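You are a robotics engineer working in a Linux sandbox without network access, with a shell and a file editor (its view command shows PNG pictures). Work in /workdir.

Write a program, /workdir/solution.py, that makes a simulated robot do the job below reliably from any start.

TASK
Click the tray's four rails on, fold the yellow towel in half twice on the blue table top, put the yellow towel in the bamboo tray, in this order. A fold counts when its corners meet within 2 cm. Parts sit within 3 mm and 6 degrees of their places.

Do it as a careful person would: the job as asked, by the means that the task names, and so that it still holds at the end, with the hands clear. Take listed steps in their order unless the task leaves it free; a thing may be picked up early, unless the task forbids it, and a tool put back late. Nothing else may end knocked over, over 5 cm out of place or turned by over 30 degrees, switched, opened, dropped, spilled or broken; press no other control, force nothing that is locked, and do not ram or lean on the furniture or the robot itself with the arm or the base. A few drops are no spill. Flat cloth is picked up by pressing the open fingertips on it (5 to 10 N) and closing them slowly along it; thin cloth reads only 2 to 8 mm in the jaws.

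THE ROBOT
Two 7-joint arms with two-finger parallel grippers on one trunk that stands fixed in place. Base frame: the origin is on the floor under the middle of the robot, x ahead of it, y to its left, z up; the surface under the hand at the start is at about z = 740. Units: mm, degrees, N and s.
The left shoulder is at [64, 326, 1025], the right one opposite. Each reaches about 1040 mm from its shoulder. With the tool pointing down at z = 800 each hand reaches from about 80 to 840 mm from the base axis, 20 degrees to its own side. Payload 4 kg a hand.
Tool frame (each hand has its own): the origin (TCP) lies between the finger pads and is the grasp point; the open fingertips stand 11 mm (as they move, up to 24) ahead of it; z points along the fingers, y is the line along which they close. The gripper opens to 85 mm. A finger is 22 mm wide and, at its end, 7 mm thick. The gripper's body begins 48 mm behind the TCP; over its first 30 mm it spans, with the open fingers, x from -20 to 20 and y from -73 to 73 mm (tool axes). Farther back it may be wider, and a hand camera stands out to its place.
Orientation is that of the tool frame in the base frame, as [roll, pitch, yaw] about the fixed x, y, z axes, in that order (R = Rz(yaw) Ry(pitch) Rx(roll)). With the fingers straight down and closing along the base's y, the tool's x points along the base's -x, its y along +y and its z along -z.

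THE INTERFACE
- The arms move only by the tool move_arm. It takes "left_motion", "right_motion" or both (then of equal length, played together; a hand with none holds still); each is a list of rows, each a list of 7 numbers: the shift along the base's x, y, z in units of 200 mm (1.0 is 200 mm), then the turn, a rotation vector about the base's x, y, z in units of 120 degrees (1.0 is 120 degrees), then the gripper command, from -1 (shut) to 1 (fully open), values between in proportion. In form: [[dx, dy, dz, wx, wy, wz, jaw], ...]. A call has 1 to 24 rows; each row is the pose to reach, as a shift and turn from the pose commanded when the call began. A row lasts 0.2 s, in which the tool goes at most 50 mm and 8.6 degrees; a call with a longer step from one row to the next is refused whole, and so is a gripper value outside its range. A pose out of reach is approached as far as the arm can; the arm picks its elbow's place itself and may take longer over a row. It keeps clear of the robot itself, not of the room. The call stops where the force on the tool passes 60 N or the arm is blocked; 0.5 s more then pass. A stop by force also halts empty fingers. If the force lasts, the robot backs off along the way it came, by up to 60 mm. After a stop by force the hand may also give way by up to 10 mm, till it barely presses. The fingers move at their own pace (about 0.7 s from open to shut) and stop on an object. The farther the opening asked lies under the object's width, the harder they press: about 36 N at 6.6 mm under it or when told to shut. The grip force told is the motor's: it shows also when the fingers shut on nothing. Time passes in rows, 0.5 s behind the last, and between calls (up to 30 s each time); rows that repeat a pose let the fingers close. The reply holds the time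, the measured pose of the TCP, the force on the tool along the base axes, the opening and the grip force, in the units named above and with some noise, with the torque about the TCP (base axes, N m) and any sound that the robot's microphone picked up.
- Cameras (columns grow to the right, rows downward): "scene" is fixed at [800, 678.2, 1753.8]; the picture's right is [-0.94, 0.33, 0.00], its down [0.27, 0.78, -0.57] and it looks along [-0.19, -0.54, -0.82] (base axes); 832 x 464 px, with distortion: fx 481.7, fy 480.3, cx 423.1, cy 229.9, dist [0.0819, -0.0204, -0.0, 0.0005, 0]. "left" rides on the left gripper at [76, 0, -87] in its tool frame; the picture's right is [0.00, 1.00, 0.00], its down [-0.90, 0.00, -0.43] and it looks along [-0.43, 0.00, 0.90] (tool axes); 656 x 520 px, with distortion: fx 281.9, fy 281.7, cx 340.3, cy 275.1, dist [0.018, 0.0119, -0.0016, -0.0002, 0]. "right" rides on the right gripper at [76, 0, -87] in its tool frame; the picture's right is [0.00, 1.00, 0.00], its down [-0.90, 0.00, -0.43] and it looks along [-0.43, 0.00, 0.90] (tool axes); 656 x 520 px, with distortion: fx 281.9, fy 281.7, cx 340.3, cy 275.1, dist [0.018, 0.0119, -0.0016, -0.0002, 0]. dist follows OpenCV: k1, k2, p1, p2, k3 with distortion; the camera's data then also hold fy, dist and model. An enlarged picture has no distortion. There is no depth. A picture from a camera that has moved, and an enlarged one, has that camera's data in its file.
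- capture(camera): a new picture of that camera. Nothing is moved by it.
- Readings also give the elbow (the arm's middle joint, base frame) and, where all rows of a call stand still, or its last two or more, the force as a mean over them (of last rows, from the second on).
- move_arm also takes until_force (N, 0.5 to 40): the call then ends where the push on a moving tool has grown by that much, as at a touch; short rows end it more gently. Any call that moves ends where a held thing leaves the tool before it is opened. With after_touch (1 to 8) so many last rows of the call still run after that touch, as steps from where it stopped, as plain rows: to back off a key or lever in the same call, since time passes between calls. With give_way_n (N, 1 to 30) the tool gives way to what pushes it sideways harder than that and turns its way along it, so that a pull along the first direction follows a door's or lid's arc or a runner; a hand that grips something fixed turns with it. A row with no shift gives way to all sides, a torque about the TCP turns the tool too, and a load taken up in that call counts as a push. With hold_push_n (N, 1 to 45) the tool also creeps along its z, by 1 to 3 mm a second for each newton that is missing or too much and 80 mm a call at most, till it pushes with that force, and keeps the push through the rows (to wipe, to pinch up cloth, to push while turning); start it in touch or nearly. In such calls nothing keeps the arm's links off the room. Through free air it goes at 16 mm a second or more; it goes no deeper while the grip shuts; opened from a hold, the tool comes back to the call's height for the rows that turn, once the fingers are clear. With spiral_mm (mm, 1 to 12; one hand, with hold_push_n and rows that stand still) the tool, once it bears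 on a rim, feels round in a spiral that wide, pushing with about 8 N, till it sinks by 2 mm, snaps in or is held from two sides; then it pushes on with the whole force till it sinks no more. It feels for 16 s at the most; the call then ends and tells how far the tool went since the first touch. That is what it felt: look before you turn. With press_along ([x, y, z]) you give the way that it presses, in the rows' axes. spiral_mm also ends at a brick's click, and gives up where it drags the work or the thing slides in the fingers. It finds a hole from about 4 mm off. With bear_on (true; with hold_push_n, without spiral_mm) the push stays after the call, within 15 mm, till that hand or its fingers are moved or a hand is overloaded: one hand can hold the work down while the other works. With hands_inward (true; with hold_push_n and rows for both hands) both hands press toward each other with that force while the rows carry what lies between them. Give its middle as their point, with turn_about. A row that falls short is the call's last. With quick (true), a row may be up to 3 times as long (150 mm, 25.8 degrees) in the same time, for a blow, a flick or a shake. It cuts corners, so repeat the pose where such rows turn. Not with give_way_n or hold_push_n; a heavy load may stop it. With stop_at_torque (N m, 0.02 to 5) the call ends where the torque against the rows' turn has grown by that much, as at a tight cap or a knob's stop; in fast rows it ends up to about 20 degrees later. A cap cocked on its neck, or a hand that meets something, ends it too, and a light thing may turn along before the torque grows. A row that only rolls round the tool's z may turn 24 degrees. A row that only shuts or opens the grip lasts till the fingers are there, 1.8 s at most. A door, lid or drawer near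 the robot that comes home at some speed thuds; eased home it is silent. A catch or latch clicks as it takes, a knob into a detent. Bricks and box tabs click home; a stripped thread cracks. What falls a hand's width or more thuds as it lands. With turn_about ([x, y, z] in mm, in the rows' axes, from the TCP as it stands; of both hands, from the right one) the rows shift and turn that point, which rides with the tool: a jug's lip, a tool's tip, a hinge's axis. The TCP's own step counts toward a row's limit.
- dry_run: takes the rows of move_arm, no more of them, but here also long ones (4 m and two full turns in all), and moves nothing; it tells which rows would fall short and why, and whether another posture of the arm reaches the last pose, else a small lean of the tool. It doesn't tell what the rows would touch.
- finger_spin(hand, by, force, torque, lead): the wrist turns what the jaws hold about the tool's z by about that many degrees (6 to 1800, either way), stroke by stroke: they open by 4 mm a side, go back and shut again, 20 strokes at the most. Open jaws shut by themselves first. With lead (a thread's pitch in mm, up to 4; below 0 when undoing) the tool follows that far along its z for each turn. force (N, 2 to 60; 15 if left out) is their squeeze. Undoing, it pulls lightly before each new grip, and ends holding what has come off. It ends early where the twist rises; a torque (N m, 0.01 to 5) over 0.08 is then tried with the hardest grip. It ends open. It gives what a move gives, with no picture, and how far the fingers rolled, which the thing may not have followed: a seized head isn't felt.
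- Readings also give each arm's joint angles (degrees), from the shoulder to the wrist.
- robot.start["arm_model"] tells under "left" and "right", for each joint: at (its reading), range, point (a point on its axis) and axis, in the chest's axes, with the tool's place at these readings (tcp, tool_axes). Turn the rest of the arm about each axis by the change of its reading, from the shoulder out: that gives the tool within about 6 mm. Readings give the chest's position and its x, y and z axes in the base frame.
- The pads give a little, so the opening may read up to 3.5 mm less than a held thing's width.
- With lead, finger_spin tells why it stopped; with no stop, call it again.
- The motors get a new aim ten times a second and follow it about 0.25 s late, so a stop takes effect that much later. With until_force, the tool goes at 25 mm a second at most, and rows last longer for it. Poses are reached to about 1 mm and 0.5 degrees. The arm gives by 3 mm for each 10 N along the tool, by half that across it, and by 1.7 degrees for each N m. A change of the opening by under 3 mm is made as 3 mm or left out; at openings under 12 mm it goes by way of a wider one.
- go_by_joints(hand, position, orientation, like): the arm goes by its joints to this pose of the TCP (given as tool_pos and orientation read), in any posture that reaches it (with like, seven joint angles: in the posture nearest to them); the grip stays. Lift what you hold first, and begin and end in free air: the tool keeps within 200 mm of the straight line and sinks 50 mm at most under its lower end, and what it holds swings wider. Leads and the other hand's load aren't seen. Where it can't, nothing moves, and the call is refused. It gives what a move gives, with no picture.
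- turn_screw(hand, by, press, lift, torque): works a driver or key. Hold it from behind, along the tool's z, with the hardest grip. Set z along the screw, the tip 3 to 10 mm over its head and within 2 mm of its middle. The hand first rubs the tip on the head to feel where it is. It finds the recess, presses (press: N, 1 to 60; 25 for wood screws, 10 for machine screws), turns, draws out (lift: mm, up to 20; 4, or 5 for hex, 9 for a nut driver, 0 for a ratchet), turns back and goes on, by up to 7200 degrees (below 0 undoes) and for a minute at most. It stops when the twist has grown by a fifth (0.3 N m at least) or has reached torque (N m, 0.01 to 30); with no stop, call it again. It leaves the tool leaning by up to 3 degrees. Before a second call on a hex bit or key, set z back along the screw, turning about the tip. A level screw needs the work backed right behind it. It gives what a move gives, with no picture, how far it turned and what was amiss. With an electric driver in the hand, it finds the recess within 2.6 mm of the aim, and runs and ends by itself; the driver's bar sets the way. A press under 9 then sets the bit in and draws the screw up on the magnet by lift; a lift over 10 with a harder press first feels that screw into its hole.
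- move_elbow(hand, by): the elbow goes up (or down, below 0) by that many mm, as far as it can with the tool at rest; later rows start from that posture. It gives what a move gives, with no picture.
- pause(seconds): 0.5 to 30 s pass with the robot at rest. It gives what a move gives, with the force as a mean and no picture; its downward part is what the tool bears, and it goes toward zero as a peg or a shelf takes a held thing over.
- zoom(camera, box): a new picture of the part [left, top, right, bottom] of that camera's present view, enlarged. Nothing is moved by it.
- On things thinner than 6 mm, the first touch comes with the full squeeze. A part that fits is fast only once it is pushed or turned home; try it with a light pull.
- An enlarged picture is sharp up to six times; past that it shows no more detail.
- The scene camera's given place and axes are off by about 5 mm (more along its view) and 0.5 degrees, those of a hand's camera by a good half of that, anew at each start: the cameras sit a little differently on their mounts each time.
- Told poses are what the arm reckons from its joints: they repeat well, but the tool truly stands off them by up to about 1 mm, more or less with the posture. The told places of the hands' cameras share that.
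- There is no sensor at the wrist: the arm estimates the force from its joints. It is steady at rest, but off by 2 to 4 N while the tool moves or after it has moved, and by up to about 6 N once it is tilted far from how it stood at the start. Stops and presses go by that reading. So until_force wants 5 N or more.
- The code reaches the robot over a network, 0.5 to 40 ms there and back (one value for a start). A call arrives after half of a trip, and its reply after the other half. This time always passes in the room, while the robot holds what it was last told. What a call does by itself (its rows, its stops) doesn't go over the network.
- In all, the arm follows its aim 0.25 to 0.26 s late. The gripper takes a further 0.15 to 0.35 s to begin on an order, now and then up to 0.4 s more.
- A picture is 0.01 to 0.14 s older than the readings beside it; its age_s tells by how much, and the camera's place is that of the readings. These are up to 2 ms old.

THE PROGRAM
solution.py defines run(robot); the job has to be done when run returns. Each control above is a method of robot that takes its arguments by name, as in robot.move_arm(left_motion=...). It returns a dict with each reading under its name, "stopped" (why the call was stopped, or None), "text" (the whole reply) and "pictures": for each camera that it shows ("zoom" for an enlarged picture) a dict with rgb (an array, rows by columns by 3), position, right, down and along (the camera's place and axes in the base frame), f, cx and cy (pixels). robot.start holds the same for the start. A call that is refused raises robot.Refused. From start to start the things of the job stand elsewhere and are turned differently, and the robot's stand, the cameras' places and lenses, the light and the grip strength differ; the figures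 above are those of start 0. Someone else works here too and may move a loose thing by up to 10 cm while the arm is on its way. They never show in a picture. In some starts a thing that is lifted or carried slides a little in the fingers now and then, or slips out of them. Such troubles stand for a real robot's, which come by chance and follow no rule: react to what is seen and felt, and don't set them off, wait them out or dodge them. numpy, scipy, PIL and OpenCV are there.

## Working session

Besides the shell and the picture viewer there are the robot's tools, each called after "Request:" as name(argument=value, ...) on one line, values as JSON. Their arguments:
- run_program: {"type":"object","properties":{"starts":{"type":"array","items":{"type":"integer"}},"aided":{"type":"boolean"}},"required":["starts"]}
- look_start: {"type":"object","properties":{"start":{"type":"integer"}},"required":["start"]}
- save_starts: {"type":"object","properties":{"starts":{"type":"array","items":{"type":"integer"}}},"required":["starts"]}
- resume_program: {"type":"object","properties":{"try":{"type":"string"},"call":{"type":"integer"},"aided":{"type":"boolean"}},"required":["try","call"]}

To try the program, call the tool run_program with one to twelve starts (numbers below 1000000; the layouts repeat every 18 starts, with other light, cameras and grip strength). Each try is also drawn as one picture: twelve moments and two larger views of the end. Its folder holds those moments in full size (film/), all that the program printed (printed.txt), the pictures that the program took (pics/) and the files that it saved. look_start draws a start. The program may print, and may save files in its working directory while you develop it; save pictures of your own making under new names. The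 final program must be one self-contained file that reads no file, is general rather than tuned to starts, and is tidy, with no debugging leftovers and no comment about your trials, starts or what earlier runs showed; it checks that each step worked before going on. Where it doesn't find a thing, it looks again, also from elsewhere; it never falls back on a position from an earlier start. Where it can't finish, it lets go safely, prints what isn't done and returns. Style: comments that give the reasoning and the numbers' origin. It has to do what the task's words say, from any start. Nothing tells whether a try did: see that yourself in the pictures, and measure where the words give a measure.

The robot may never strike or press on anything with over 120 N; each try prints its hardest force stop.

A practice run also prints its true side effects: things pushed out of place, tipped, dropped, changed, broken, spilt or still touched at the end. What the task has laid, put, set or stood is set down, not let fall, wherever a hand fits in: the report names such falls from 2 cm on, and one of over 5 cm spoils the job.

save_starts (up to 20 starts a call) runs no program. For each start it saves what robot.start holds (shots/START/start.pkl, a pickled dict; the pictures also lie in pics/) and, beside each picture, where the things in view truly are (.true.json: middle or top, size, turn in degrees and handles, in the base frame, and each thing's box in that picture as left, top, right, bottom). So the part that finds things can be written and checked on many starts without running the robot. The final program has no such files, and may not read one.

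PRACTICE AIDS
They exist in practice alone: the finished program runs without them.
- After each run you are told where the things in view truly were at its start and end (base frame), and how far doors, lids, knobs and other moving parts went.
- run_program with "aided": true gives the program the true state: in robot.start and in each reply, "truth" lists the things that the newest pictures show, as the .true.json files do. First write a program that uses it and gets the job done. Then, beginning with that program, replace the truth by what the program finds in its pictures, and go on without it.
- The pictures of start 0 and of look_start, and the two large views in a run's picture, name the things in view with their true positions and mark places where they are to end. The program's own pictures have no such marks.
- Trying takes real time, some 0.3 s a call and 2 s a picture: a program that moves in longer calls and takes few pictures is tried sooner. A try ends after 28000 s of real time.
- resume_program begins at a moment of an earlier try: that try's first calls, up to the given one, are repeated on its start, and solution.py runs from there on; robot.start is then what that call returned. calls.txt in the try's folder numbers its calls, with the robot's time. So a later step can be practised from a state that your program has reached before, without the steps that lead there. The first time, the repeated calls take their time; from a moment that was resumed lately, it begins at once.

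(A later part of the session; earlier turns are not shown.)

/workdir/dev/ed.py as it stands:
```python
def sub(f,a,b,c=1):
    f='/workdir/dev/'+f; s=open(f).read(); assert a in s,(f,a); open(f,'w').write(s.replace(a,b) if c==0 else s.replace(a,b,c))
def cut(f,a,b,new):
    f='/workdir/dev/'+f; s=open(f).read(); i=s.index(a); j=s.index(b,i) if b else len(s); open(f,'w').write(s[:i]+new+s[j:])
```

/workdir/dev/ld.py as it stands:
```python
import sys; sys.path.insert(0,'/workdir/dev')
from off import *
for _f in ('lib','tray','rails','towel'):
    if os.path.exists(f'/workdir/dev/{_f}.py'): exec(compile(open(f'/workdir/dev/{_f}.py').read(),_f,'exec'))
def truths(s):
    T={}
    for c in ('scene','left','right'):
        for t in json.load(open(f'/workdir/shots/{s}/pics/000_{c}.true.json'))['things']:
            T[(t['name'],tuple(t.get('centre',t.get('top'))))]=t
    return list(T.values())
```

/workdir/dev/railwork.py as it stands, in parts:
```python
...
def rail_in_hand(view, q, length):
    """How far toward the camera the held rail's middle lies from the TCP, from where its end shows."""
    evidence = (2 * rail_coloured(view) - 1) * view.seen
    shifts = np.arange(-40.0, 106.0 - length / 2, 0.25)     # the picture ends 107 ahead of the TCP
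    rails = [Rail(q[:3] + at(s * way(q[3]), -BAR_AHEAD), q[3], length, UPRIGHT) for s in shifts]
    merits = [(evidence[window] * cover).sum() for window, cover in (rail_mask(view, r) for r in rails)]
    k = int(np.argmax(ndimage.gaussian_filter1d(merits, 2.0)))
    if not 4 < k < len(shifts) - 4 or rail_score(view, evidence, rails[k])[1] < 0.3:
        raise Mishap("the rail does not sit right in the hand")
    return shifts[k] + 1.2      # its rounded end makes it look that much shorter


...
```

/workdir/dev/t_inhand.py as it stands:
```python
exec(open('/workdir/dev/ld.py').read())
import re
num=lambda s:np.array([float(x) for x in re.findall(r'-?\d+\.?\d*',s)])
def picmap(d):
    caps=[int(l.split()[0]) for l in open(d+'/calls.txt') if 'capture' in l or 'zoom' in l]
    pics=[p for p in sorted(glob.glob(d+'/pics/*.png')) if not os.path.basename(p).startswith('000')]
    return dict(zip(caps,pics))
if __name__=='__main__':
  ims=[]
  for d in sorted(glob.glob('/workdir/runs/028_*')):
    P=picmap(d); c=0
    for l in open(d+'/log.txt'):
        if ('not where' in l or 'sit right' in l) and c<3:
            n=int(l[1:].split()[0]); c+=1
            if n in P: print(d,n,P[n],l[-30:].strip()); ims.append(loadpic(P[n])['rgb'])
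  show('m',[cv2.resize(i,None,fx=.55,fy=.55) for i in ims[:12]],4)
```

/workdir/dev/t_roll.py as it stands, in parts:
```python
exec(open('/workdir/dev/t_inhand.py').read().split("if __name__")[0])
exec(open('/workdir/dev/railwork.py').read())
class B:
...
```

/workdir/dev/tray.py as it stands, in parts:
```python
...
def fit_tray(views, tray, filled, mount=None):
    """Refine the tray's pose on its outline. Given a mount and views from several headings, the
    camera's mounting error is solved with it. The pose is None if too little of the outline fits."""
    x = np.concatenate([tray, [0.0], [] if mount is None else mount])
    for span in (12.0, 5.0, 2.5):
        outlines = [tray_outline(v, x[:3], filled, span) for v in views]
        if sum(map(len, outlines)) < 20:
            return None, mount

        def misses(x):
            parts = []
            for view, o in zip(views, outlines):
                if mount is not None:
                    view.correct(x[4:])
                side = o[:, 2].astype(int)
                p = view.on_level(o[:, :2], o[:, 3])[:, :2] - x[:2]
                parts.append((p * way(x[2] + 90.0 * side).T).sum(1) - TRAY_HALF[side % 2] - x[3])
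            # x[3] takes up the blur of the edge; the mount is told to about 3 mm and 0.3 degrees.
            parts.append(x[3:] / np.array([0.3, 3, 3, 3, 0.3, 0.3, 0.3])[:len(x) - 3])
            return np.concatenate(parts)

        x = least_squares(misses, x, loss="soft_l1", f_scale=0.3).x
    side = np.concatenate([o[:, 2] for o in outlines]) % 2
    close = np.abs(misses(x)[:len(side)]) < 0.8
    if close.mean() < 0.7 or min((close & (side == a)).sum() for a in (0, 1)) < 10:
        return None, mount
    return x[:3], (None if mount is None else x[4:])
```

```bash
cd /workdir && grep -e rail_in_hand -e PRINT -e STOP runs/029_start28/log.txt | cut -c1-170; sed -i 's/028_\*/029_*/' dev/t_inhand.py; python3 dev/t_inhand.py; for d in runs/029_*; do echo -n "$d:$(tail -2 $d/calls.txt | head -1 | cut -d' ' -f1) "; done
```

```text
[36 68s] < rail_in_hand -12.8 true (-11.8 -0.66 20.1 1) tray [ 427.9 -419.6   21.2] ([ 428. -419.  758.] 112.0 0)
[42 77s] PRINT Trying again, because the rail does not sit right in the hand
[66 110s] < rail_in_hand -12.8 true (-12.4 -0.27 20.8 2) tray [ 427.7 -419.3   21.1] ([ 428. -419.  758.] 112.0 0)
[72 120s] PRINT Trying again, because the rail does not sit right in the hand
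[117 180s] PRINT Trying again, because the rail does not sit right in the hand
[147 235s] < rail_in_hand -12.6 true (-12.0 -0.45 17.5 1) tray [ 428.1 -420.    21.3] ([ 428. -419.  758.] 112.0 0)
[176 280s] < rail_in_hand -12.3 true (-11.9 0.39 19.2 0) tray [ 427.7 -420.3   21.1] ([ 428. -419.  758.] 111.0 0)
[198 315s] < rail_in_hand -15.3 true (-15.2 -0.20 19.1 0) tray [ 428.6 -419.8   21. ] ([ 429. -419.  758.] 111.0 0)
[204 324s] < rail_in_hand -15.3 true (-15.1 0.18 19.5 0) tray [ 428.1 -419.9   20.9] ([ 429. -419.  758.] 111.0 0)
[210 349s] < rail_in_hand -14.8 true (-14.9 0.70 19.2 1) tray [ 424.  -415.5   21. ] ([ 425. -415.  758.] 111.0 0)
[216 367s] < rail_in_hand -14.8 true (-14.8 -0.33 22.9 1) tray [ 421.7 -410.9   22.2] ([ 423. -410.  758.] 113.0 0)
[220 390s] PRINT Trying again, because the rail did not click home
[241 418s] < rail_in_hand -12.8 true (-11.6 0.08 18.4 1) tray [ 416.4 -408.3   21.7] ([ 417. -408.  758.] 112.0 0)
[247 429s] < rail_in_hand -13.1 true (-12.4 0.20 17.6 0) tray [ 416.7 -407.9   21.7] ([ 417. -408.  758.] 112.0 0)
[250 434s]   STOP stopped in row 9 (right hand): it sank and bears again, or is held from two sides snap
[270 464s] < rail_in_hand -14.1 true (-13.3 -0.26 23.1 4) tray [ 417.3 -408.3   21.6] ([ 417. -408.  758.] 112.0 0)
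/workdir/runs/029_start21 121 /workdir/runs/029_start21/pics/148_right.png the tray is not where it was
/workdir/runs/029_start28 42 /workdir/runs/029_start28/pics/053_right.png oes not sit right in the hand
/workdir/runs/029_start28 72 /workdir/runs/029_start28/pics/090_right.png oes not sit right in the hand
/workdir/runs/029_start28 117 /workdir/runs/029_start28/pics/142_right.png oes not sit right in the hand
runs/029_start19:145 runs/029_start21:154 runs/029_start22:159 runs/029_start23:128 runs/029_start25:169 runs/029_start26:159 runs/029_start28:280 runs/029_start29:145 runs/029_start30:166 runs/029_start31:175 runs/029_start32:131 runs/029_start33:197 
```

View /workdir/pics/m.png

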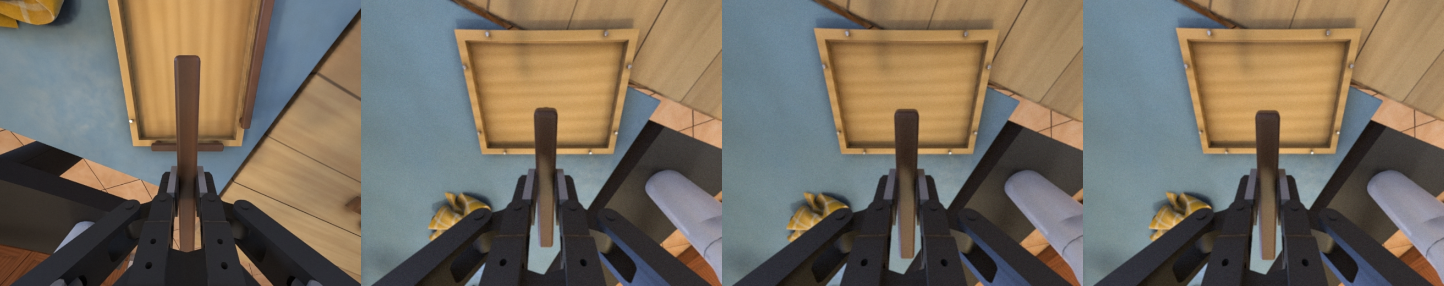

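```bash
cd /workdir && python3 - <<'E'
exec(open('dev/ed.py').read())
sub('railwork.py','rails[k])[1] < 0.3:','rails[k])[1] < -0.1:')
sub('tray.py','[:len(side)]) < 0.8','[:len(side)]) < 1.2')
E
ls dev/old; for e in 18 19; do echo "--- e$e"; cat dev/old/e$e.py; done; grep -n "def tw" -A12 dev/old/dbg.py; for r in 020 021 022; do echo "--- $r"; cut -c1-200 runs/${r}_start0/log.txt 2>/dev/null | grep -v -e joints| tail -42; done
```

```text
base0.py
dbg.py
e1.py
e10.py
e11.py
e12.py
e13.py
e14.py
e15.py
e16.py
e17.py
e18.py
e19.py
e2.py
e3.py
e4.py
e5.py
e6.py
e7.py
e8.py
e9.py
ex.py
lib.py
tray.py
--- e18
def run(robot):
    import os
    t0=_time.time(); log('begin',t0%10000,os.getcwd(),os.getpid(),os.cpu_count())
    A = Arms(robot)
    for h in HANDS: A.reset_posture(h,pose([450,280*SIDE[h],1050],0))
    log('reset',_time.time()%10000,A.reply['time_s'])
    for h in HANDS: robot.capture(camera=h)
    robot.capture(camera='scene')
    log('pics',_time.time()%10000)
    A.move(left=pose([520,280,1080],0),right=pose([520,-280,1080],0))
    for h in HANDS: robot.capture(camera=h)
    A.move(left=pose([380,520,1080],60),right=pose([380,-520,1080],-60))
    robot.capture(camera='scene')
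    log('end',_time.time()%10000,A.reply['time_s'])
--- e19
def run(robot):
    A = Arms(robot); D={}
    def cap(h,tag):
        r=robot.capture(camera=h); D[tag]=dict(pic=r['pictures'][h],truth=r['truth'],q=A.q[h].copy()); return r
    for h in HANDS: A.reset_posture(h,viewing(h,[560,280*SIDE[h],740],0,580))
    R={}
    for h in HANDS:
        r=cap(h,'survey_'+h)
        for t in truth(r,'tray rail')+truth(r,'bamboo'): R[tuple(t['centre'])]=t
    for i,t in enumerate(R.values()):
        c=np.array(t['centre'])
        if 'bamboo' in t['name']:
            A.move(right=viewing('right',c,0,430)); cap('right','tray_top')
            for k,hd in enumerate((120,0,-120)):
                A.move(right=viewing('right',c,outward('right',c)+hd,300)); cap('right',f'tray_{k}')
            A.move(right=pose([400,-400,1050],0))
        else:
            hd=heading_near('left',c,t['yaw']+(90 if 'long' in t['name'] else 0),180)
            A.move(left=viewing('left',c+[5,-7,0],hd+3,290)); cap('left',f'rail_{i}'); D[f'rail_{i}']['t']=t
    _pickle.dump(D,open('data.pkl','wb'))
11:def tw(robot, tag='', cam='scene'):
12-    r = robot.capture(camera=cam)
13-    t = truth(r, 'towel')
14-    if not t: log(tag, 'towel unseen'); return None
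15-    t = t[0]; c = np.array(t['own_corners'])
16-    log(tag, 'corners', c.tolist(), 'sides', np.linalg.norm(c - np.roll(c, 1, 0), axis=1).round(), 'open', t['lies_open'], 'top', t['top_z'])
17-    return c
18-def brief(A,h,tag=''):
19-    r=A.reply
20-    log('  ',tag,h,A.q[h],'w',A.width(h),'F',A.force(h),(r['stopped'] or '')[:60],{k:v for k,v in r.items() if 'heard' in k or 'reach' in k or 'felt' in k})
21-
22-_move=Arms.move
23-def _m(self,*a,**k):
--- 020
start corners [[366.0, 413.0, 741.0], [378.0, -21.0, 741.0], [651.0, -45.0, 741.0], [662.0, 402.0, 757.0]] sides [297. 434. 274. 447.] open 0.9 top 760.0
    left [631.7 -13.2 873.1  -5.2   0.2   0.2  50. ] w 50.0 F [-2.2  0.   0. ]  {}
    right [412.3   6.8 873.3  -5.4  -0.3  -0.2  50. ] w 50.4 F [-1.3 -0.8  0. ]  {}
   down left [632.1 -15.5 762.3  -5.2   0.3  -0.2  50. ] w 50.4 F [-1.   0.9  6.2]  {}
   down right [412.9   5.3 762.2  -5.    0.2  -0.1  50. ] w 50.8 F [-1.2 -2.1  8.1]  {}
   shut left [633.5 -14.9 765.8  -5.1   0.3  -0.3   0. ] w 4.3 F [-1.8  1.4  7.3]  {}
   shut right [414.1   5.4 765.5  -5.    0.3   0.1   0. ] w 4.3 F [ 0.2 -1.8  6.2]  {}
    left [ 479.5  240.5 1214.1   90.3    2.1   -0.3    0. ] w 2.5 F [-1.  -0.2 -0.9]  {}
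    right [ 477.2   17.3 1213.5   90.     5.8    5.     0. ] w 2.5 F [-0.7 -1.7 -1.1]  {}
   taut left [ 479.6  244.6 1214.    89.8    2.1   -0.6    0. ] w 2.5 F [-1.5 -2.   0.2] stopped in row 6 (right hand): the force on the tool changed {}
   taut right [ 477.1   13.6 1212.1   89.9    5.7    5.1    0. ] w 2.5 F [-0.8  2.3 -1. ] stopped in row 6 (right hand): the force on the tool changed {}
    left [805.5 243.6 778.6  90.   10.2  -1.    0. ] w 2.5 F [0.  0.3 0.8]  {}
    right [802.   12.5 777.2  90.2  19.9   9.3   0. ] w 2.5 F [-1.9  0.8 -0.9]  {}
laid corners [[404.0, -51.0, 741.0], [829.0, -11.0, 741.0], [821.0, 266.0, 741.0], [413.0, 253.0, 757.0]] sides [305. 427. 277. 409.] open 0.92 top 770.0
top corners [[404.0, -51.0, 741.0], [845.0, -14.0, 741.0], [856.0, 263.0, 741.0], [413.0, 253.0, 757.0]] sides [305. 443. 277. 443.] open 0.98 top 757.0
   shut left [642.5 223.5 765.6  88.2   0.7   0.2   0. ] w 2.5 F [-0.3  2.   7.4]  {}
   shut right [633.8 -35.1 765.5  88.5   0.4   0.2   0. ] w 2.9 F [-2.6  1.5  7. ]  {}
pinched corners [[426.0, -50.0, 741.0], [835.0, -17.0, 741.0], [836.0, 270.0, 741.0], [442.0, 257.0, 757.0]] sides [308. 410. 287. 395.] open 0.88 top 759.0
    left [639.9 225.1 993.9  88.3  -0.6  -0.3   0. ] w 2.5 F [-2.3 -0.2 -1.8]  {}
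    right [632.6 -36.1 993.5  88.1  -0.6  -0.3   0. ] w 2.9 F [ 0.3  0.8 -0.7]  {}
hang corners [[636.0, -53.0, 759.0], [634.0, -21.0, 761.0], [634.0, 282.0, 789.0], [619.0, 250.0, 768.0]] sides [304.  32. 304.  41.] open 0.07 top 986.0
    left [769.9 230.5 987.2  90.1  11.7  -1.6   0. ] w 2.5 F [ 0.3 -1.  -0.6]  {}
    right [767.8 -33.5 986.5  90.   18.6   7.8   0. ] w 2.9 F [-1.1 -1.2  0. ]  {}
hang2 corners [[797.0, -44.0, 754.0], [790.0, -16.0, 757.0], [771.0, 286.0, 781.0], [763.0, 253.0, 760.0]] sides [299.  29. 304.  40.] open 0.07 top 982.0
    left [526.2 230.1 772.2  90.3  35.2   0.2   0. ] w 2.5 F [2.1 1.9 0.9]  {}
    right [527.3 -30.7 772.3  89.9  35.    0.2   0. ] w 2.9 F [-1.5  0.5  0.2]  {}
down corners [[745.0, -50.0, 749.0], [753.0, -28.0, 741.0], [728.0, 287.0, 741.0], [722.0, 233.0, 741.0]] sides [284.  25. 316.  54.] open 0.5 top 770.0
top corners [[745.0, -50.0, 749.0], [753.0, -28.0, 741.0], [729.0, 286.0, 741.0], [722.0, 233.0, 741.0]] sides [284.  25. 315.  53.] open 0.51 top 760.0
--- 021
   shut left [708.8 111.7 766.7   1.7   0.2   0.    0. ] w 4.0 F [-1.6 -0.4  7.4]  {}
   shut right [548.7 109.7 766.4   1.4  -0.    0.2   0. ] w 6.8 F [ 0.6 -0.4  7.1]  {}
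pinched corners [[742.0, -20.0, 748.0], [750.0, 7.0, 741.0], [744.0, 238.0, 741.0], [729.0, 193.0, 741.0]] sides [214.  29. 231.  47.] open 0.39 top 776.0
    left [705.3 112.2 905.    1.6   1.4  -0.5   0. ] w 4.0 F [-1.8  0.8 -2.1]  {}
    right [544.4 105.5 904.7   1.4  -0.2  -0.    0. ] w 5.0 F [ 1.2  0.1 -0.2]  {}
hang corners [[725.0, 69.0, 750.0], [737.0, 86.0, 779.0], [743.0, 135.0, 758.0], [742.0, 111.0, 787.0]] sides [58. 36. 54. 38.] open 0.13 top 915.0
    left [735.3 171.  899.8  89.4   2.2  -0.2   0. ] w 4.0 F [-1.1 -1.1 -1.8]  {}
    right [729.4   8.6 899.   90.2  10.9   5.6   0. ] w 5.0 F [-0.6 -0.9 -0.2]  {}
hang2 corners [[745.0, 185.0, 741.0], [747.0, 199.0, 771.0], [737.0, 208.0, 752.0], [755.0, 208.0, 780.0]] sides [46. 33. 23. 33.] open 0.08 top 909.0
    left [574.7 170.9 772.2  90.4  35.    0.    0. ] w 4.0 F [ 2.9 -0.2  1.9]  {}
    right [575.7   7.6 773.5  90.   34.8   0.1   0. ] w 5.0 F [-0.6  1.7 -0.2]  {}
down corners [[730.0, 184.0, 749.0], [699.0, 201.0, 752.0], [710.0, 205.0, 741.0], [693.0, 212.0, 759.0]] sides [47. 35. 16. 26.] open 0.24 top 779.0
top corners [[731.0, 182.0, 748.0], [701.0, 198.0, 752.0], [711.0, 203.0, 741.0], [694.0, 209.0, 759.0]] sides [47. 34. 16. 25.] open 0.27 top 770.0
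   shut right [586.8  91.1 766.7  89.9   3.7   0.1   0. ] w 8.6 F [-0.1  0.3  5.7]  {}
pinched corners [[703.0, 188.0, 747.0], [669.0, 201.0, 754.0], [680.0, 208.0, 741.0], [661.0, 210.0, 760.0]] sides [49. 37. 18. 27.] open 0.23 top 777.0
    right [628.8  86.8 947.7  89.9   5.8   4.7   0. ] w 8.3 F [ 0.4 -1.8 -1.8]  {}
hang corners [[651.0, 154.0, 797.0], [639.0, 150.0, 829.0], [632.0, 138.0, 784.0], [624.0, 154.0, 800.0]] sides [27. 34. 47. 24.] open 0.11 top 959.0
over corners [[622.0, -171.0, 827.0], [616.0, -164.0, 861.0], [599.0, -160.0, 817.0], [616.0, -148.0, 833.0]] sides [25. 35. 47. 26.] open 0.1 top 995.0
in corners [[646.0, -176.0, 749.0], [673.0, -204.0, 749.0], [633.0, -153.0, 751.0], [649.0, -175.0, 749.0]] sides [ 3. 39. 65. 27.] open 0.19 top 800.0
top corners [[646.0, -175.0, 749.0], [674.0, -204.0, 750.0], [635.0, -148.0, 749.0], [649.0, -174.0, 749.0]] sides [ 3. 40. 68. 30.] open 0.2 top 800.0
--- 022
   shut left [568.  175.8 767.7  89.8   4.7  -0.    0. ] w 10.8 F [ 0.5 -0.9  7.4]  {}
   shut right [567.   14.2 766.5  90.2   4.6   0.    0. ] w 5.0 F [0.8 1.3 8.8]  {}
pinched corners [[709.0, 183.0, 747.0], [677.0, 199.0, 753.0], [690.0, 207.0, 741.0], [671.0, 210.0, 759.0]] sides [48. 36. 19. 26.] open 0.23 top 776.0
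    left [614.2 178.7 948.6  90.   -0.6   0.3   0. ] w 10.8 F [-1.7 -1.3  0. ]  {}
    right [613.5  10.7 947.6  90.   -0.7  -0.4   0. ] w 4.7 F [-1.2  0.2 -0.9]  {}
hang corners [[633.0, 86.0, 741.0], [626.0, 188.0, 819.0], [626.0, 174.0, 770.0], [616.0, 91.0, 741.0]] sides [ 18. 129.  51.  88.] open 0.1 top 951.0
    left [ 701.9 -225.7  960.1   43.    25.5  -22.4    0. ] w 10.1 F [-0.7  3.  -0.6]  {}
    right [ 591.4 -346.5  963.7   42.9    0.1   -0.1    0. ] w 4.3 F [-0.8 -0.2 -1.4]  {}
over corners [[651.0, -294.0, 749.0], [725.0, -232.0, 834.0], [711.0, -234.0, 781.0], [602.0, -267.0, 749.0]] sides [ 56. 129.  55. 118.] open 0.12 top 968.0
    left [ 645.6 -163.1  782.1   43.1    8.5   -8.8    0. ] w 10.1 F [-1.1 -0.4  0.1]  {}
    right [ 526.2 -276.9  783.4   42.8    7.    -7.3    0. ] w 5.0 F [1.7 0.4 1.4]  {}
in corners [[640.0, -342.0, 754.0], [709.0, -218.0, 749.0], [712.0, -234.0, 749.0], [592.0, -269.0, 749.0]] sides [ 88. 142.  16. 125.] open 0.19 top 790.0
opened corners [[639.0, -339.0, 749.0], [705.0, -212.0, 749.0], [709.0, -230.0, 749.0], [589.0, -266.0, 749.0]] sides [ 88. 143.  18. 125.] open 0.21 top 792.0
top corners [[639.0, -339.0, 749.0], [705.0, -211.0, 749.0], [708.0, -229.0, 749.0], [589.0, -266.0, 749.0]] sides [ 88. 144.  18. 125.] open 0.22 top 792.0
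```

```bash
cd /workdir && ls runs/020_start0/pics/*.png runs/021_start0/pics/*.png runs/022_start0/pics/*.png runs/014_start0/pics/*.png| grep -v scene | sed 's/runs.//;s/_start0.pics//' | tr '\n' ' '; grep -h corners runs/014_start0/log.txt | cut -c1-170 | tail -8; grep -h -e "^==" -e after -e "^start" runs/01[5-9]_start0/log.txt | cut -c1-170; cat dev/old/e16.py
```

```text
014/194_left.png 014/196_left.png 014/205_left.png 014/206_right.png 014/209_left.png 014/213_left.png 014/214_right.png 014/224_left.png 020/228_left.png 020/246_left.png 020/253_left.png 020/258_left.png 020/262_left.png 020/268_left.png 021/270_left.png 021/277_left.png 021/282_left.png 021/285_left.png 021/291_left.png 021/298_right.png 021/301_zoom.png 021/302_right.png 021/307_right.png 021/311_right.png 022/294_left.png 022/300_left.png 022/302_left.png 022/303_zoom.png 022/309_left.png 022/311_left.png 022/315_right.png start corners [[469.0, 406.0, 741.0], [480.0, -45.0, 741.0], [738.0, -39.0, 741.0], [742.0, 394.0, 742.0]] sides [273. 451. 258. 433.] open 0.88 top 771.0
pinched corners [[496.0, 406.0, 743.0], [488.0, -32.0, 741.0], [752.0, -42.0, 741.0], [756.0, 405.0, 757.0]] sides [260. 438. 264. 447.] open 0.92 top 760.0
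hang corners [[690.0, 407.0, 1075.0], [692.0, -21.0, 1039.0], [709.0, -43.0, 820.0], [735.0, 390.0, 819.0]] sides [260. 430. 221. 434.] open 0.17 top 1088.0
laid corners [[399.0, 407.0, 753.0], [406.0, -20.0, 741.0], [651.0, -45.0, 741.0], [661.0, 403.0, 757.0]] sides [262. 427. 246. 448.] open 0.86 top 767.0
top corners [[366.0, 413.0, 741.0], [378.0, -21.0, 741.0], [651.0, -45.0, 741.0], [662.0, 402.0, 757.0]] sides [297. 434. 274. 447.] open 0.9 top 760.0
start corners [[366.0, 413.0, 741.0], [378.0, -21.0, 741.0], [651.0, -45.0, 741.0], [662.0, 402.0, 757.0]] sides [297. 434. 274. 447.] open 0.9 top 760.0
start corners [[686.0, 424.0, 746.0], [674.0, -24.0, 752.0], [659.0, -30.0, 742.0], [671.0, 420.0, 758.0]] sides [ 20. 448.  19. 450.] open 0.51 top 758.0
start corners [[366.0, 413.0, 741.0], [378.0, -21.0, 741.0], [651.0, -45.0, 741.0], [662.0, 402.0, 757.0]] sides [297. 434. 274. 447.] open 0.9 top 760.0
start corners [[647.0, -52.0, 741.0], [623.0, -26.0, 742.0], [624.0, 255.0, 743.0], [641.0, 257.0, 744.0]] sides [309.  35. 281.  17.] open 0.47 top 768.0
== both on, sym
after corners [[689.0, 407.0, 745.0], [677.0, -41.0, 747.0], [655.0, 21.0, 743.0], [678.0, 398.0, 757.0]] sides [ 19. 448.  66. 378.] open 0.51 top 769.0
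== fence, pinned, tilt 2
after corners [[697.0, 457.0, 747.0], [691.0, 6.0, 746.0], [670.0, 70.0, 743.0], [673.0, 412.0, 758.0]] sides [ 52. 451.  67. 342.] open 0.5 top 770.0
== both on, pinned 10N
after corners [[690.0, 432.0, 746.0], [696.0, 31.0, 742.0], [666.0, 92.0, 742.0], [657.0, 395.0, 758.0]] sides [ 51. 401.  68. 304.] open 0.45 top 785.0
== fence sym
after corners [[686.0, 440.0, 747.0], [721.0, 44.0, 741.0], [686.0, 95.0, 744.0], [658.0, 398.0, 759.0]] sides [ 52. 398.  62. 305.] open 0.45 top 779.0
def run(robot):
    A = Arms(robot); A.q['right'][3]=0; A.q['left'][3]=0
    r=robot.capture(camera='scene'); S=View(r['pictures']['scene'])
    c=cfold(A,robot,S,np.array([708,112.]),np.array([546,108.]),80,312,720,90)
    A.move(left=pose([450,400,1020],0))
    h='right'; xc=720-156+8
    gpinch(A,h,[xc+52,90],[-1,0],72,pin=0,tilt=3,hd=90); tw(robot,'pinched',h)
    A.move(right=reaching(h,[xc+60,90,930],90,opening=0),step=15); brief(A,h); c=tw(robot,'hang'); zoom_at(robot,S,[xc+60,90,860],170); robot.capture(camera=h)
    T=np.array([611,-247.]); d=way(133)
    Q=lambda s,z,l=0: reaching(h,at(T+s*d,z),43,l*d,opening=0)
    A.move(right=Q(70,960),step=25); tw(robot,'over')
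    A.move(right=[Q(75,748+135),Q(-60,765,15)],step=15); tw(robot,'in'); robot.capture(camera=h)
    A.grip(h,40); A.move(right=changed(A.q[h],shift=(0,0,100)))
    c=top(A,robot,h,T,950)
```

```bash
cd /workdir; ls; ls dev; wc -l dev/*.py; cat dev/b.sh; cat dev/lib.py
```

```text
dev
pics
runs
shots
solution.py
start0
b.sh
d24.py
dbg.py
ed.py
ex.py
ld.py
lib.py
m1.py
mont.py
off.py
old
ortho.py
rails.py
railwork.py
t_inhand.py
t_inhand2.py
t_rails.py
t_roll.py
t_roll2.py
tray.py
x1.py
    2 dev/d24.py
   67 dev/dbg.py
    4 dev/ed.py
  110 dev/ex.py
   10 dev/ld.py
  368 dev/lib.py
   10 dev/m1.py
   13 dev/mont.py
   13 dev/off.py
    8 dev/ortho.py
  154 dev/rails.py
  365 dev/railwork.py
   16 dev/t_inhand.py
    3 dev/t_inhand2.py
   19 dev/t_rails.py
   28 dev/t_roll.py
   12 dev/t_roll2.py
   91 dev/tray.py
    9 dev/x1.py
 1302 total
#!/bin/sh
cd /workdir/dev; F=""; for f in lib tray rails railwork towel towelwork; do [ -f $f.py ] && F="$F $f.py"; done
cat $F dbg.py "$@" > ../solution.py; python3 -m py_compile ../solution.py && rm -rf ../__pycache__; date
from collections import namedtuple

import cv2
import numpy as np
from scipy import ndimage
from scipy.optimize import least_squares
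from scipy.spatial.transform import Rotation

HANDS = ("left", "right")
OTHER = {"left": "right", "right": "left"}
SIDE = {"left": 1.0, "right": -1.0}
SHOULDER = {"left": np.array([64.0, 326.0, 1025.0]), "right": np.array([64.0, -326.0, 1025.0])}
UPPER_ARM, FOREARM, WRIST = 421.0, 314.0, 310.0     # from the arm model; WRIST ends at the TCP
REACH = 712.0                               # shoulder to wrist: 735 with a straight elbow, less a margin
TIP = 24.0                                  # nearly shut fingertips stand this far ahead of the TCP
CAMERA = np.array([76.0, 0.0, -87.0])       # a hand camera's place in the tool frame
GAZE = np.array([-0.125, 0.0, 0.992])       # halfway between the picture's top and the fingertips
TABLE_Z = 740.0
TABLE_HALF = np.array([314.0, 487.0])       # of the blue top, along x and y
UP = np.array([0.0, 0.0, 1.0])


class Mishap(Exception):
    """A step went wrong in a way that a new look and another try may mend."""


class Stuck(Exception):
    """A step can't be done; the text says why."""


def unit(v):
    v = np.asarray(v, float)
    return v / max(np.linalg.norm(v), 1e-9)


def way(deg):
    return np.array([np.cos(np.radians(deg)), np.sin(np.radians(deg))])


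def angle(v):
    return float(np.degrees(np.arctan2(v[1], v[0])))


def wrap(deg, period=360.0):
    return (deg + period / 2) % period - period / 2


def across(v):
    return np.array([-v[1], v[0]])


def at(xy, z):
    return np.array([xy[0], xy[1], z], float)


def dist(a, b):
    return float(np.linalg.norm(np.asarray(a, float) - np.asarray(b, float)))


def ramp(value, low, high):
    return np.clip((value - low) / (high - low), 0, 1)


def grid(centre, heading, half, z, cell):
    """Points of a level rectangle; rows run along heading, columns to its left."""
    u = np.arange(-half[0], half[0] + cell / 2, cell)[:, None, None]
    v = np.arange(-half[1], half[1] + cell / 2, cell)[None, :, None]
    return at(centre, z) + u * at(way(heading), 0) + v * at(across(way(heading)), 0)


def disc(radius):
    return cv2.getStructuringElement(cv2.MORPH_ELLIPSE, (2 * int(round(radius)) + 1,) * 2)


def largest_patch(mask):
    labels, count = ndimage.label(mask)
    return labels == 1 + np.bincount(labels.ravel())[1:].argmax() if count else mask


# ---------------------------------------------------------------- poses

def pose(point, heading, lean=(0.0, 0.0), opening=85.0):
    """A hand's state as [x, y, z, heading, lean x, lean y, opening].

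    heading is the compass direction of the tool's x (the camera's side) with the fingers
    down; it is never wrapped, so that paths keep off the wrist's stop at about +-180.
    lean then tips the fingers toward that level direction by its length in degrees."""
    return np.array([*point, heading, *lean, opening], float)


def swing(lean):
    return Rotation.from_rotvec([lean[1], -lean[0], 0.0], degrees=True).as_matrix()


def axes(q):
    c, s = way(q[3])
    return swing(q[4:6]) @ np.array([[c, s, 0.0], [s, -c, 0.0], [0.0, 0.0, -1.0]])


def changed(q, point=None, heading=None, lean=None, opening=None, shift=(0, 0, 0)):
    return pose((q[:3] if point is None else np.asarray(point, float)) + shift,
                q[3] if heading is None else heading, q[4:6] if lean is None else lean,
                q[6] if opening is None else opening)


def tip_of(q):
    return q[:3] + TIP * axes(q)[:, 2]


def tip_pose(tip, heading, lean=(0.0, 0.0), opening=85.0):
    """The pose that has the shut fingertips at that point."""
    q = pose(tip, heading, lean, opening)
    q[:3] -= TIP * axes(q)[:, 2]
    return q


def in_reach(hand, q):
    """Whether the arm, elbow up, gets there without straightening or bending the wrist to its stop (117)."""
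    z = axes(q)[:, 2]
    line = q[:3] - WRIST * z - SHOULDER[hand]
    span = np.linalg.norm(line)
    if not 300 < span <= REACH:
        return False
    line /= span
    at_wrist = np.arccos((span ** 2 + FOREARM ** 2 - UPPER_ARM ** 2) / (2 * span * FOREARM))
    forearm = line * np.cos(at_wrist) - unit(UP - line[2] * line) * np.sin(at_wrist)
    return forearm @ z > np.cos(np.radians(107))


def outward(hand, point):
    return angle(np.asarray(point[:2]) - SHOULDER[hand][:2])


def heading_near(hand, point, heading, period=360.0):
    """The same heading, counted from the middle of the wrist's range (camera outward)."""
    middle = outward(hand, point)
    return middle + wrap(heading - middle, period)


def reaching(hand, tip, heading, lean=(0.0, 0.0), opening=85.0):
    """Fingertips at tip, leaning away from the shoulder by as little as the reach demands."""
    for extra in range(0, 90, 2):
        q = tip_pose(tip, heading, lean + extra * way(outward(hand, tip)), opening)
        if in_reach(hand, q):
            return q
    return tip_pose(tip, heading, lean, opening)


def viewing(hand, point, heading, distance):
    """The pose that has point in the middle of what the hand's camera sees past the open fingers."""
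    for lean in range(0, 60, 2):
        q = pose(point, heading, lean * way(outward(hand, point)))
        q[:3] -= axes(q) @ (CAMERA + distance * GAZE)
        if in_reach(hand, q):
            break
    return q


def aside(hand):
    """Where an idle hand waits, clear of the other arm and of its camera's view."""
    return pose((400.0, 400.0 * SIDE[hand], 1020.0), 0.0)


# ---------------------------------------------------------------- pictures

class View:
    """A hand camera's picture, freed of distortion, with its colours measured against the blue top.

    red is log(R/G) and yellow is log(G/B), each less the top's own value, so that neither shade nor
    colour cast matters. Measured (red, yellow): top (0, 0), rail (0.45, 0.3), tray (0.4, 0.52),
    towel (0.45, 0.9 and more), the towel's stripes (0.25, 0.3)."""

    def __init__(self, picture, mount, opening, tint=None):
        self.K = np.array([[picture["f"], 0, picture["cx"]],
                           [0, picture.get("fy", picture["f"]), picture["cy"]], [0, 0, 1.0]])
        self.told = (np.array(picture["position"], float),
                     np.array([picture["right"], picture["down"], picture["along"]], float))
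        self.correct(mount)
        rows, cols = picture["rgb"].shape[:2]
        u, v = cv2.initUndistortRectifyMap(self.K, np.array(picture.get("dist", np.zeros(5)), float),
                                           None, self.K, (cols, rows), cv2.CV_32FC1)
        rgb = cv2.remap(picture["rgb"].astype(np.float32), u, v, cv2.INTER_LINEAR, None, cv2.BORDER_REPLICATE)
        self.log = np.log(cv2.GaussianBlur(rgb, (0, 0), 0.6) + 12.0)
        # The fingertips begin 0.10 to 0.16 below the optical axis, the knuckles 0.33 below it.
        side, low = np.abs(u - self.K[0, 2]) / self.K[0, 0], (v - self.K[1, 2]) / self.K[1, 1]
        gap, tips = opening / 255.0, 0.08 + 0.06 * opening / 85.0
        fingers = (low > tips) & (side > gap - 0.04) & (side < gap + 0.16 + 1.2 * (low - tips))
        self.seen = (u > 1) & (u < cols - 2) & (v > 1) & (v < rows - 2) & ~fingers & (low < 0.30)
        chroma = self.log[..., :2] - self.log[..., 1:]
        if tint is None:        # the top is the one large bluish thing in a first, wide view
            tint = chroma[self.seen][np.argsort(chroma[self.seen].sum(1))[self.seen.sum() // 8]]
        like_top = self.seen & (np.abs(chroma - tint).max(2) < 0.1)
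        self.tint = np.median(chroma[like_top], axis=0) if like_top.sum() > 5000 else tint
        self.red, self.yellow = np.moveaxis(chroma - self.tint, 2, 0)
        self.blue = self.seen & (np.abs(self.red) < 0.14) & (np.abs(self.yellow) < 0.2)

    def correct(self, mount):
        """mount: how far the camera truly sits off its told place (mm) and axes (degrees)."""
        place, R = self.told
        self.place = place + mount[:3] @ R
        self.R = Rotation.from_rotvec(mount[3:], degrees=True).as_matrix() @ R

    def pixels(self, points):
        c = (np.asarray(points, float) - self.place) @ self.R.T @ self.K.T
        return np.clip(c[..., :2] / np.maximum(c[..., 2:], 1e-3), -5000, 5000)

    def on_level(self, pixels, z):
        rays = np.column_stack([pixels, np.ones(len(pixels))]) @ np.linalg.inv(self.K).T @ self.R
        return self.place + rays * ((z - self.place[2]) / rays[:, 2])[:, None]

    def sample(self, points, image):
        """The image's values at a 2-d array of points; 0 outside the picture."""
        uv = self.pixels(points).astype(np.float32)
        return cv2.remap(image.astype(np.float32), uv[..., 0], uv[..., 1], cv2.INTER_LINEAR)

    def shows(self, points):
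        return self.sample(points, self.seen) > 0.99

    def region(self, outline):
        """The pixels within a convex outline of points in space."""
        mask = np.zeros(self.seen.shape, np.uint8)
        ahead = outline[(outline - self.place) @ self.R[2] > 30]
        if len(ahead):
            cv2.fillConvexPoly(mask, cv2.convexHull(np.round(self.pixels(ahead)).astype(np.int32)), 1)
        return mask > 0

    def edges(self, points, normals, span):
        """For each point of an expected outline: how far out (mm) the colour changes most."""
        steps = np.linspace(-span, span, 41)
        line = points[:, None] + steps[None, :, None] * normals[:, None]
        profile = ndimage.gaussian_filter1d(self.sample(line, self.log), 1.0, axis=1)
        slope = np.linalg.norm(np.gradient(profile, steps, axis=1), axis=2)
        k = np.clip(slope.argmax(1), 1, len(steps) - 2)
        a, b, c = (slope[np.arange(len(k)), k + i] for i in (-1, 0, 1))
        between = np.clip(0.5 * (a - c) / np.minimum(a - 2 * b + c, -1e-6), -1, 1)
        return steps[k] + between * (steps[1] - steps[0])


# ---------------------------------------------------------------- the robot at its table

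class Bench:
    """The arms and their cameras, with what is known of the table and the tray."""

    def __init__(self, robot):
        self.robot = robot
        self.q = {h: pose((0, 0, 0), -180.0 * SIDE[h]) for h in HANDS}
        self.mount = {h: np.zeros(6) for h in HANDS}
        self.tint = {h: None for h in HANDS}
        self.table = None           # middle of the blue top
        self.overview = []
        self.tray = None            # x, y and the heading of its length
        self.tray_home = None       # where the tray is to go back to, once it has been pulled away
        self.filled = set()         # sides of the tray that have their rail
        self.clicks = 0
        self.take(robot.start)

    def take(self, reply):
        """Rows are relative, so each call starts from the pose that was last measured."""
        self.reply = reply
        self.clicks += "snap" in str(reply.get("heard"))
        for h in HANDS:
            R = Rotation.from_euler("xyz", reply[h + "_orientation"], degrees=True).as_matrix()
            lean = unit(R[:2, 2]) * np.degrees(np.arccos(np.clip(-R[2, 2], -1, 1)))
            heading = angle((swing(lean).T @ R)[:2, 0])
            old = self.q[h]
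            self.q[h] = pose(reply[h + "_tool_pos"], old[3] + wrap(heading - old[3]), lean, old[6])

    def width(self, hand):
        return self.reply[hand + "_grip_width"]

    def rows(self, hand, states):
        start = self.q[hand]
        return [[*((q[:3] - start[:3]) / 200.0),
                 *(Rotation.from_matrix(axes(q) @ axes(start).T).as_rotvec(degrees=True) / 120.0),
                 float(np.clip(q[6] / 42.5 - 1, -1, 1))] for q in states]

    def move(self, step=42.0, turn=7.5, rest=0, **goals):
        """Go through one pose or a list of poses for each hand named, in rows of at most step mm and
        turn degrees; other keywords go to move_arm. Tells whether a touch that was asked for ended it."""
        paths = {h: np.atleast_2d(goals.pop(h)) for h in HANDS if h in goals}
        states = {h: [] for h in paths}
        last = {h: self.q[h] for h in paths}
        for k in range(len(next(iter(paths.values())))):
            gaps = [paths[h][k] - last[h] for h in paths]
            n = int(np.ceil(max(max(np.linalg.norm(g[:3]) / step, np.linalg.norm(g[3:6]) / turn, 1)
                                for g in gaps)))
            for h, gap in zip(paths, gaps):
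                states[h] += [last[h] + gap * (i + 1) / n for i in range(n)]
                last[h] = paths[h][k]
        for h in paths:
            states[h] += [last[h]] * rest
        total = len(states[h])
        size = int(np.ceil(total / np.ceil(total / 20)))
        for i in range(0, total, size):
            part = {h: states[h][i:i + size] for h in paths}
            try:
                reply = self.robot.move_arm(**{h + "_motion": self.rows(h, part[h]) for h in paths}, **goals)
            except self.robot.Refused as refusal:
                raise Mishap(f"a move was refused: {refusal}")
            for h in paths:
                self.q[h] = part[h][-1].copy()
            self.take(reply)
            if reply["stopped"] and "as much as was asked" in reply["stopped"]:
                return True
            if reply["stopped"] and "spiral_mm" not in goals:
                raise Mishap(reply["stopped"].split(";")[0])
            if "out of reach" in reply["text"]:
                raise Mishap("a pose was out of reach")
        return False

    def reset_posture(self, hand, q):
        """Go to q with the shoulder bent forward and the elbow up: all joints are mid-range there."""
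        side, bearing = SIDE[hand], outward(hand, q)
        like = [-side * bearing, 25, 0, 85, 0, 70, -side * (q[3] - bearing)]
        reply = self.robot.go_by_joints(
            hand=hand, position=q[:3].tolist(), like=[float(a) for a in like],
            orientation=Rotation.from_matrix(axes(q)).as_euler("xyz", degrees=True).tolist())
        self.q[hand] = changed(q, opening=self.q[hand][6])
        self.take(reply)

    def go_empty(self, **goals):
        """Move empty hands high over the table. Near the shoulder the arm's first and third joints
        drift apart, until the elbow sinks or a joint meets its stop: that is set right here."""
        for hand, q in goals.items():
            joints = self.reply[hand + "_joint angles"]
            if abs(joints[2]) > 60 or joints[3] < 0:
                self.lift(hand, 950)
                self.reset_posture(hand, pose((520.0, 300.0 * SIDE[hand], 1000.0), 0.0))
        self.move(**goals)

    def grip(self, hand, opening):
        self.move(**{hand: changed(self.q[hand], opening=opening)})

    def lift(self, hand, z):
        """Straight up to z at least, leaning only if the reach demands it."""
        q = self.q[hand]
        if q[2] < z:
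            self.move(**{hand: reaching(hand, tip_of(q) + (z - q[2]) * UP, q[3], q[4:6], q[6])})

    def look(self, hand):
        picture = self.robot.capture(camera=hand)["pictures"][hand]
        view = View(picture, self.mount[hand], self.width(hand), self.tint[hand])
        self.tint[hand] = view.tint
        return view

    def look_at(self, hand, xy, distance, heading=0.0):
        """A picture of that place on the table, with the other hand out of the way."""
        self.go_empty(**{OTHER[hand]: aside(OTHER[hand]), hand: viewing(hand, at(xy, TABLE_Z), heading, distance)})
        return self.look(hand)

    def look_over(self):
        """Two pictures, the left hand's and the right hand's, that together show all within reach."""
        self.go_empty(**{h: viewing(h, at(self.table + [-70, 240 * SIDE[h]], TABLE_Z), 0, 530) for h in HANDS})
        self.overview = [self.look(hand) for hand in HANDS]
        return self.overview

    def inside(self, xy):
        """How far xy lies within the edges of the blue top."""
        return (TABLE_HALF - np.abs(np.asarray(xy)[..., :2] - self.table)).min(-1)


def find_table(views):
    """The middle of the top's rectangle that takes in the most blue and the least else."""
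    cell = 4.0
    level = grid((620.0, 0.0), 0, (700, 900), TABLE_Z, cell)
    votes = sum(v.sample(level, 2.0 * largest_patch(v.blue) - v.seen) for v in views)
    score = ndimage.uniform_filter(votes, 2 * (TABLE_HALF // cell) + 1, mode="constant")
    return level[np.unravel_index(score.argmax(), score.shape)][:2]
```

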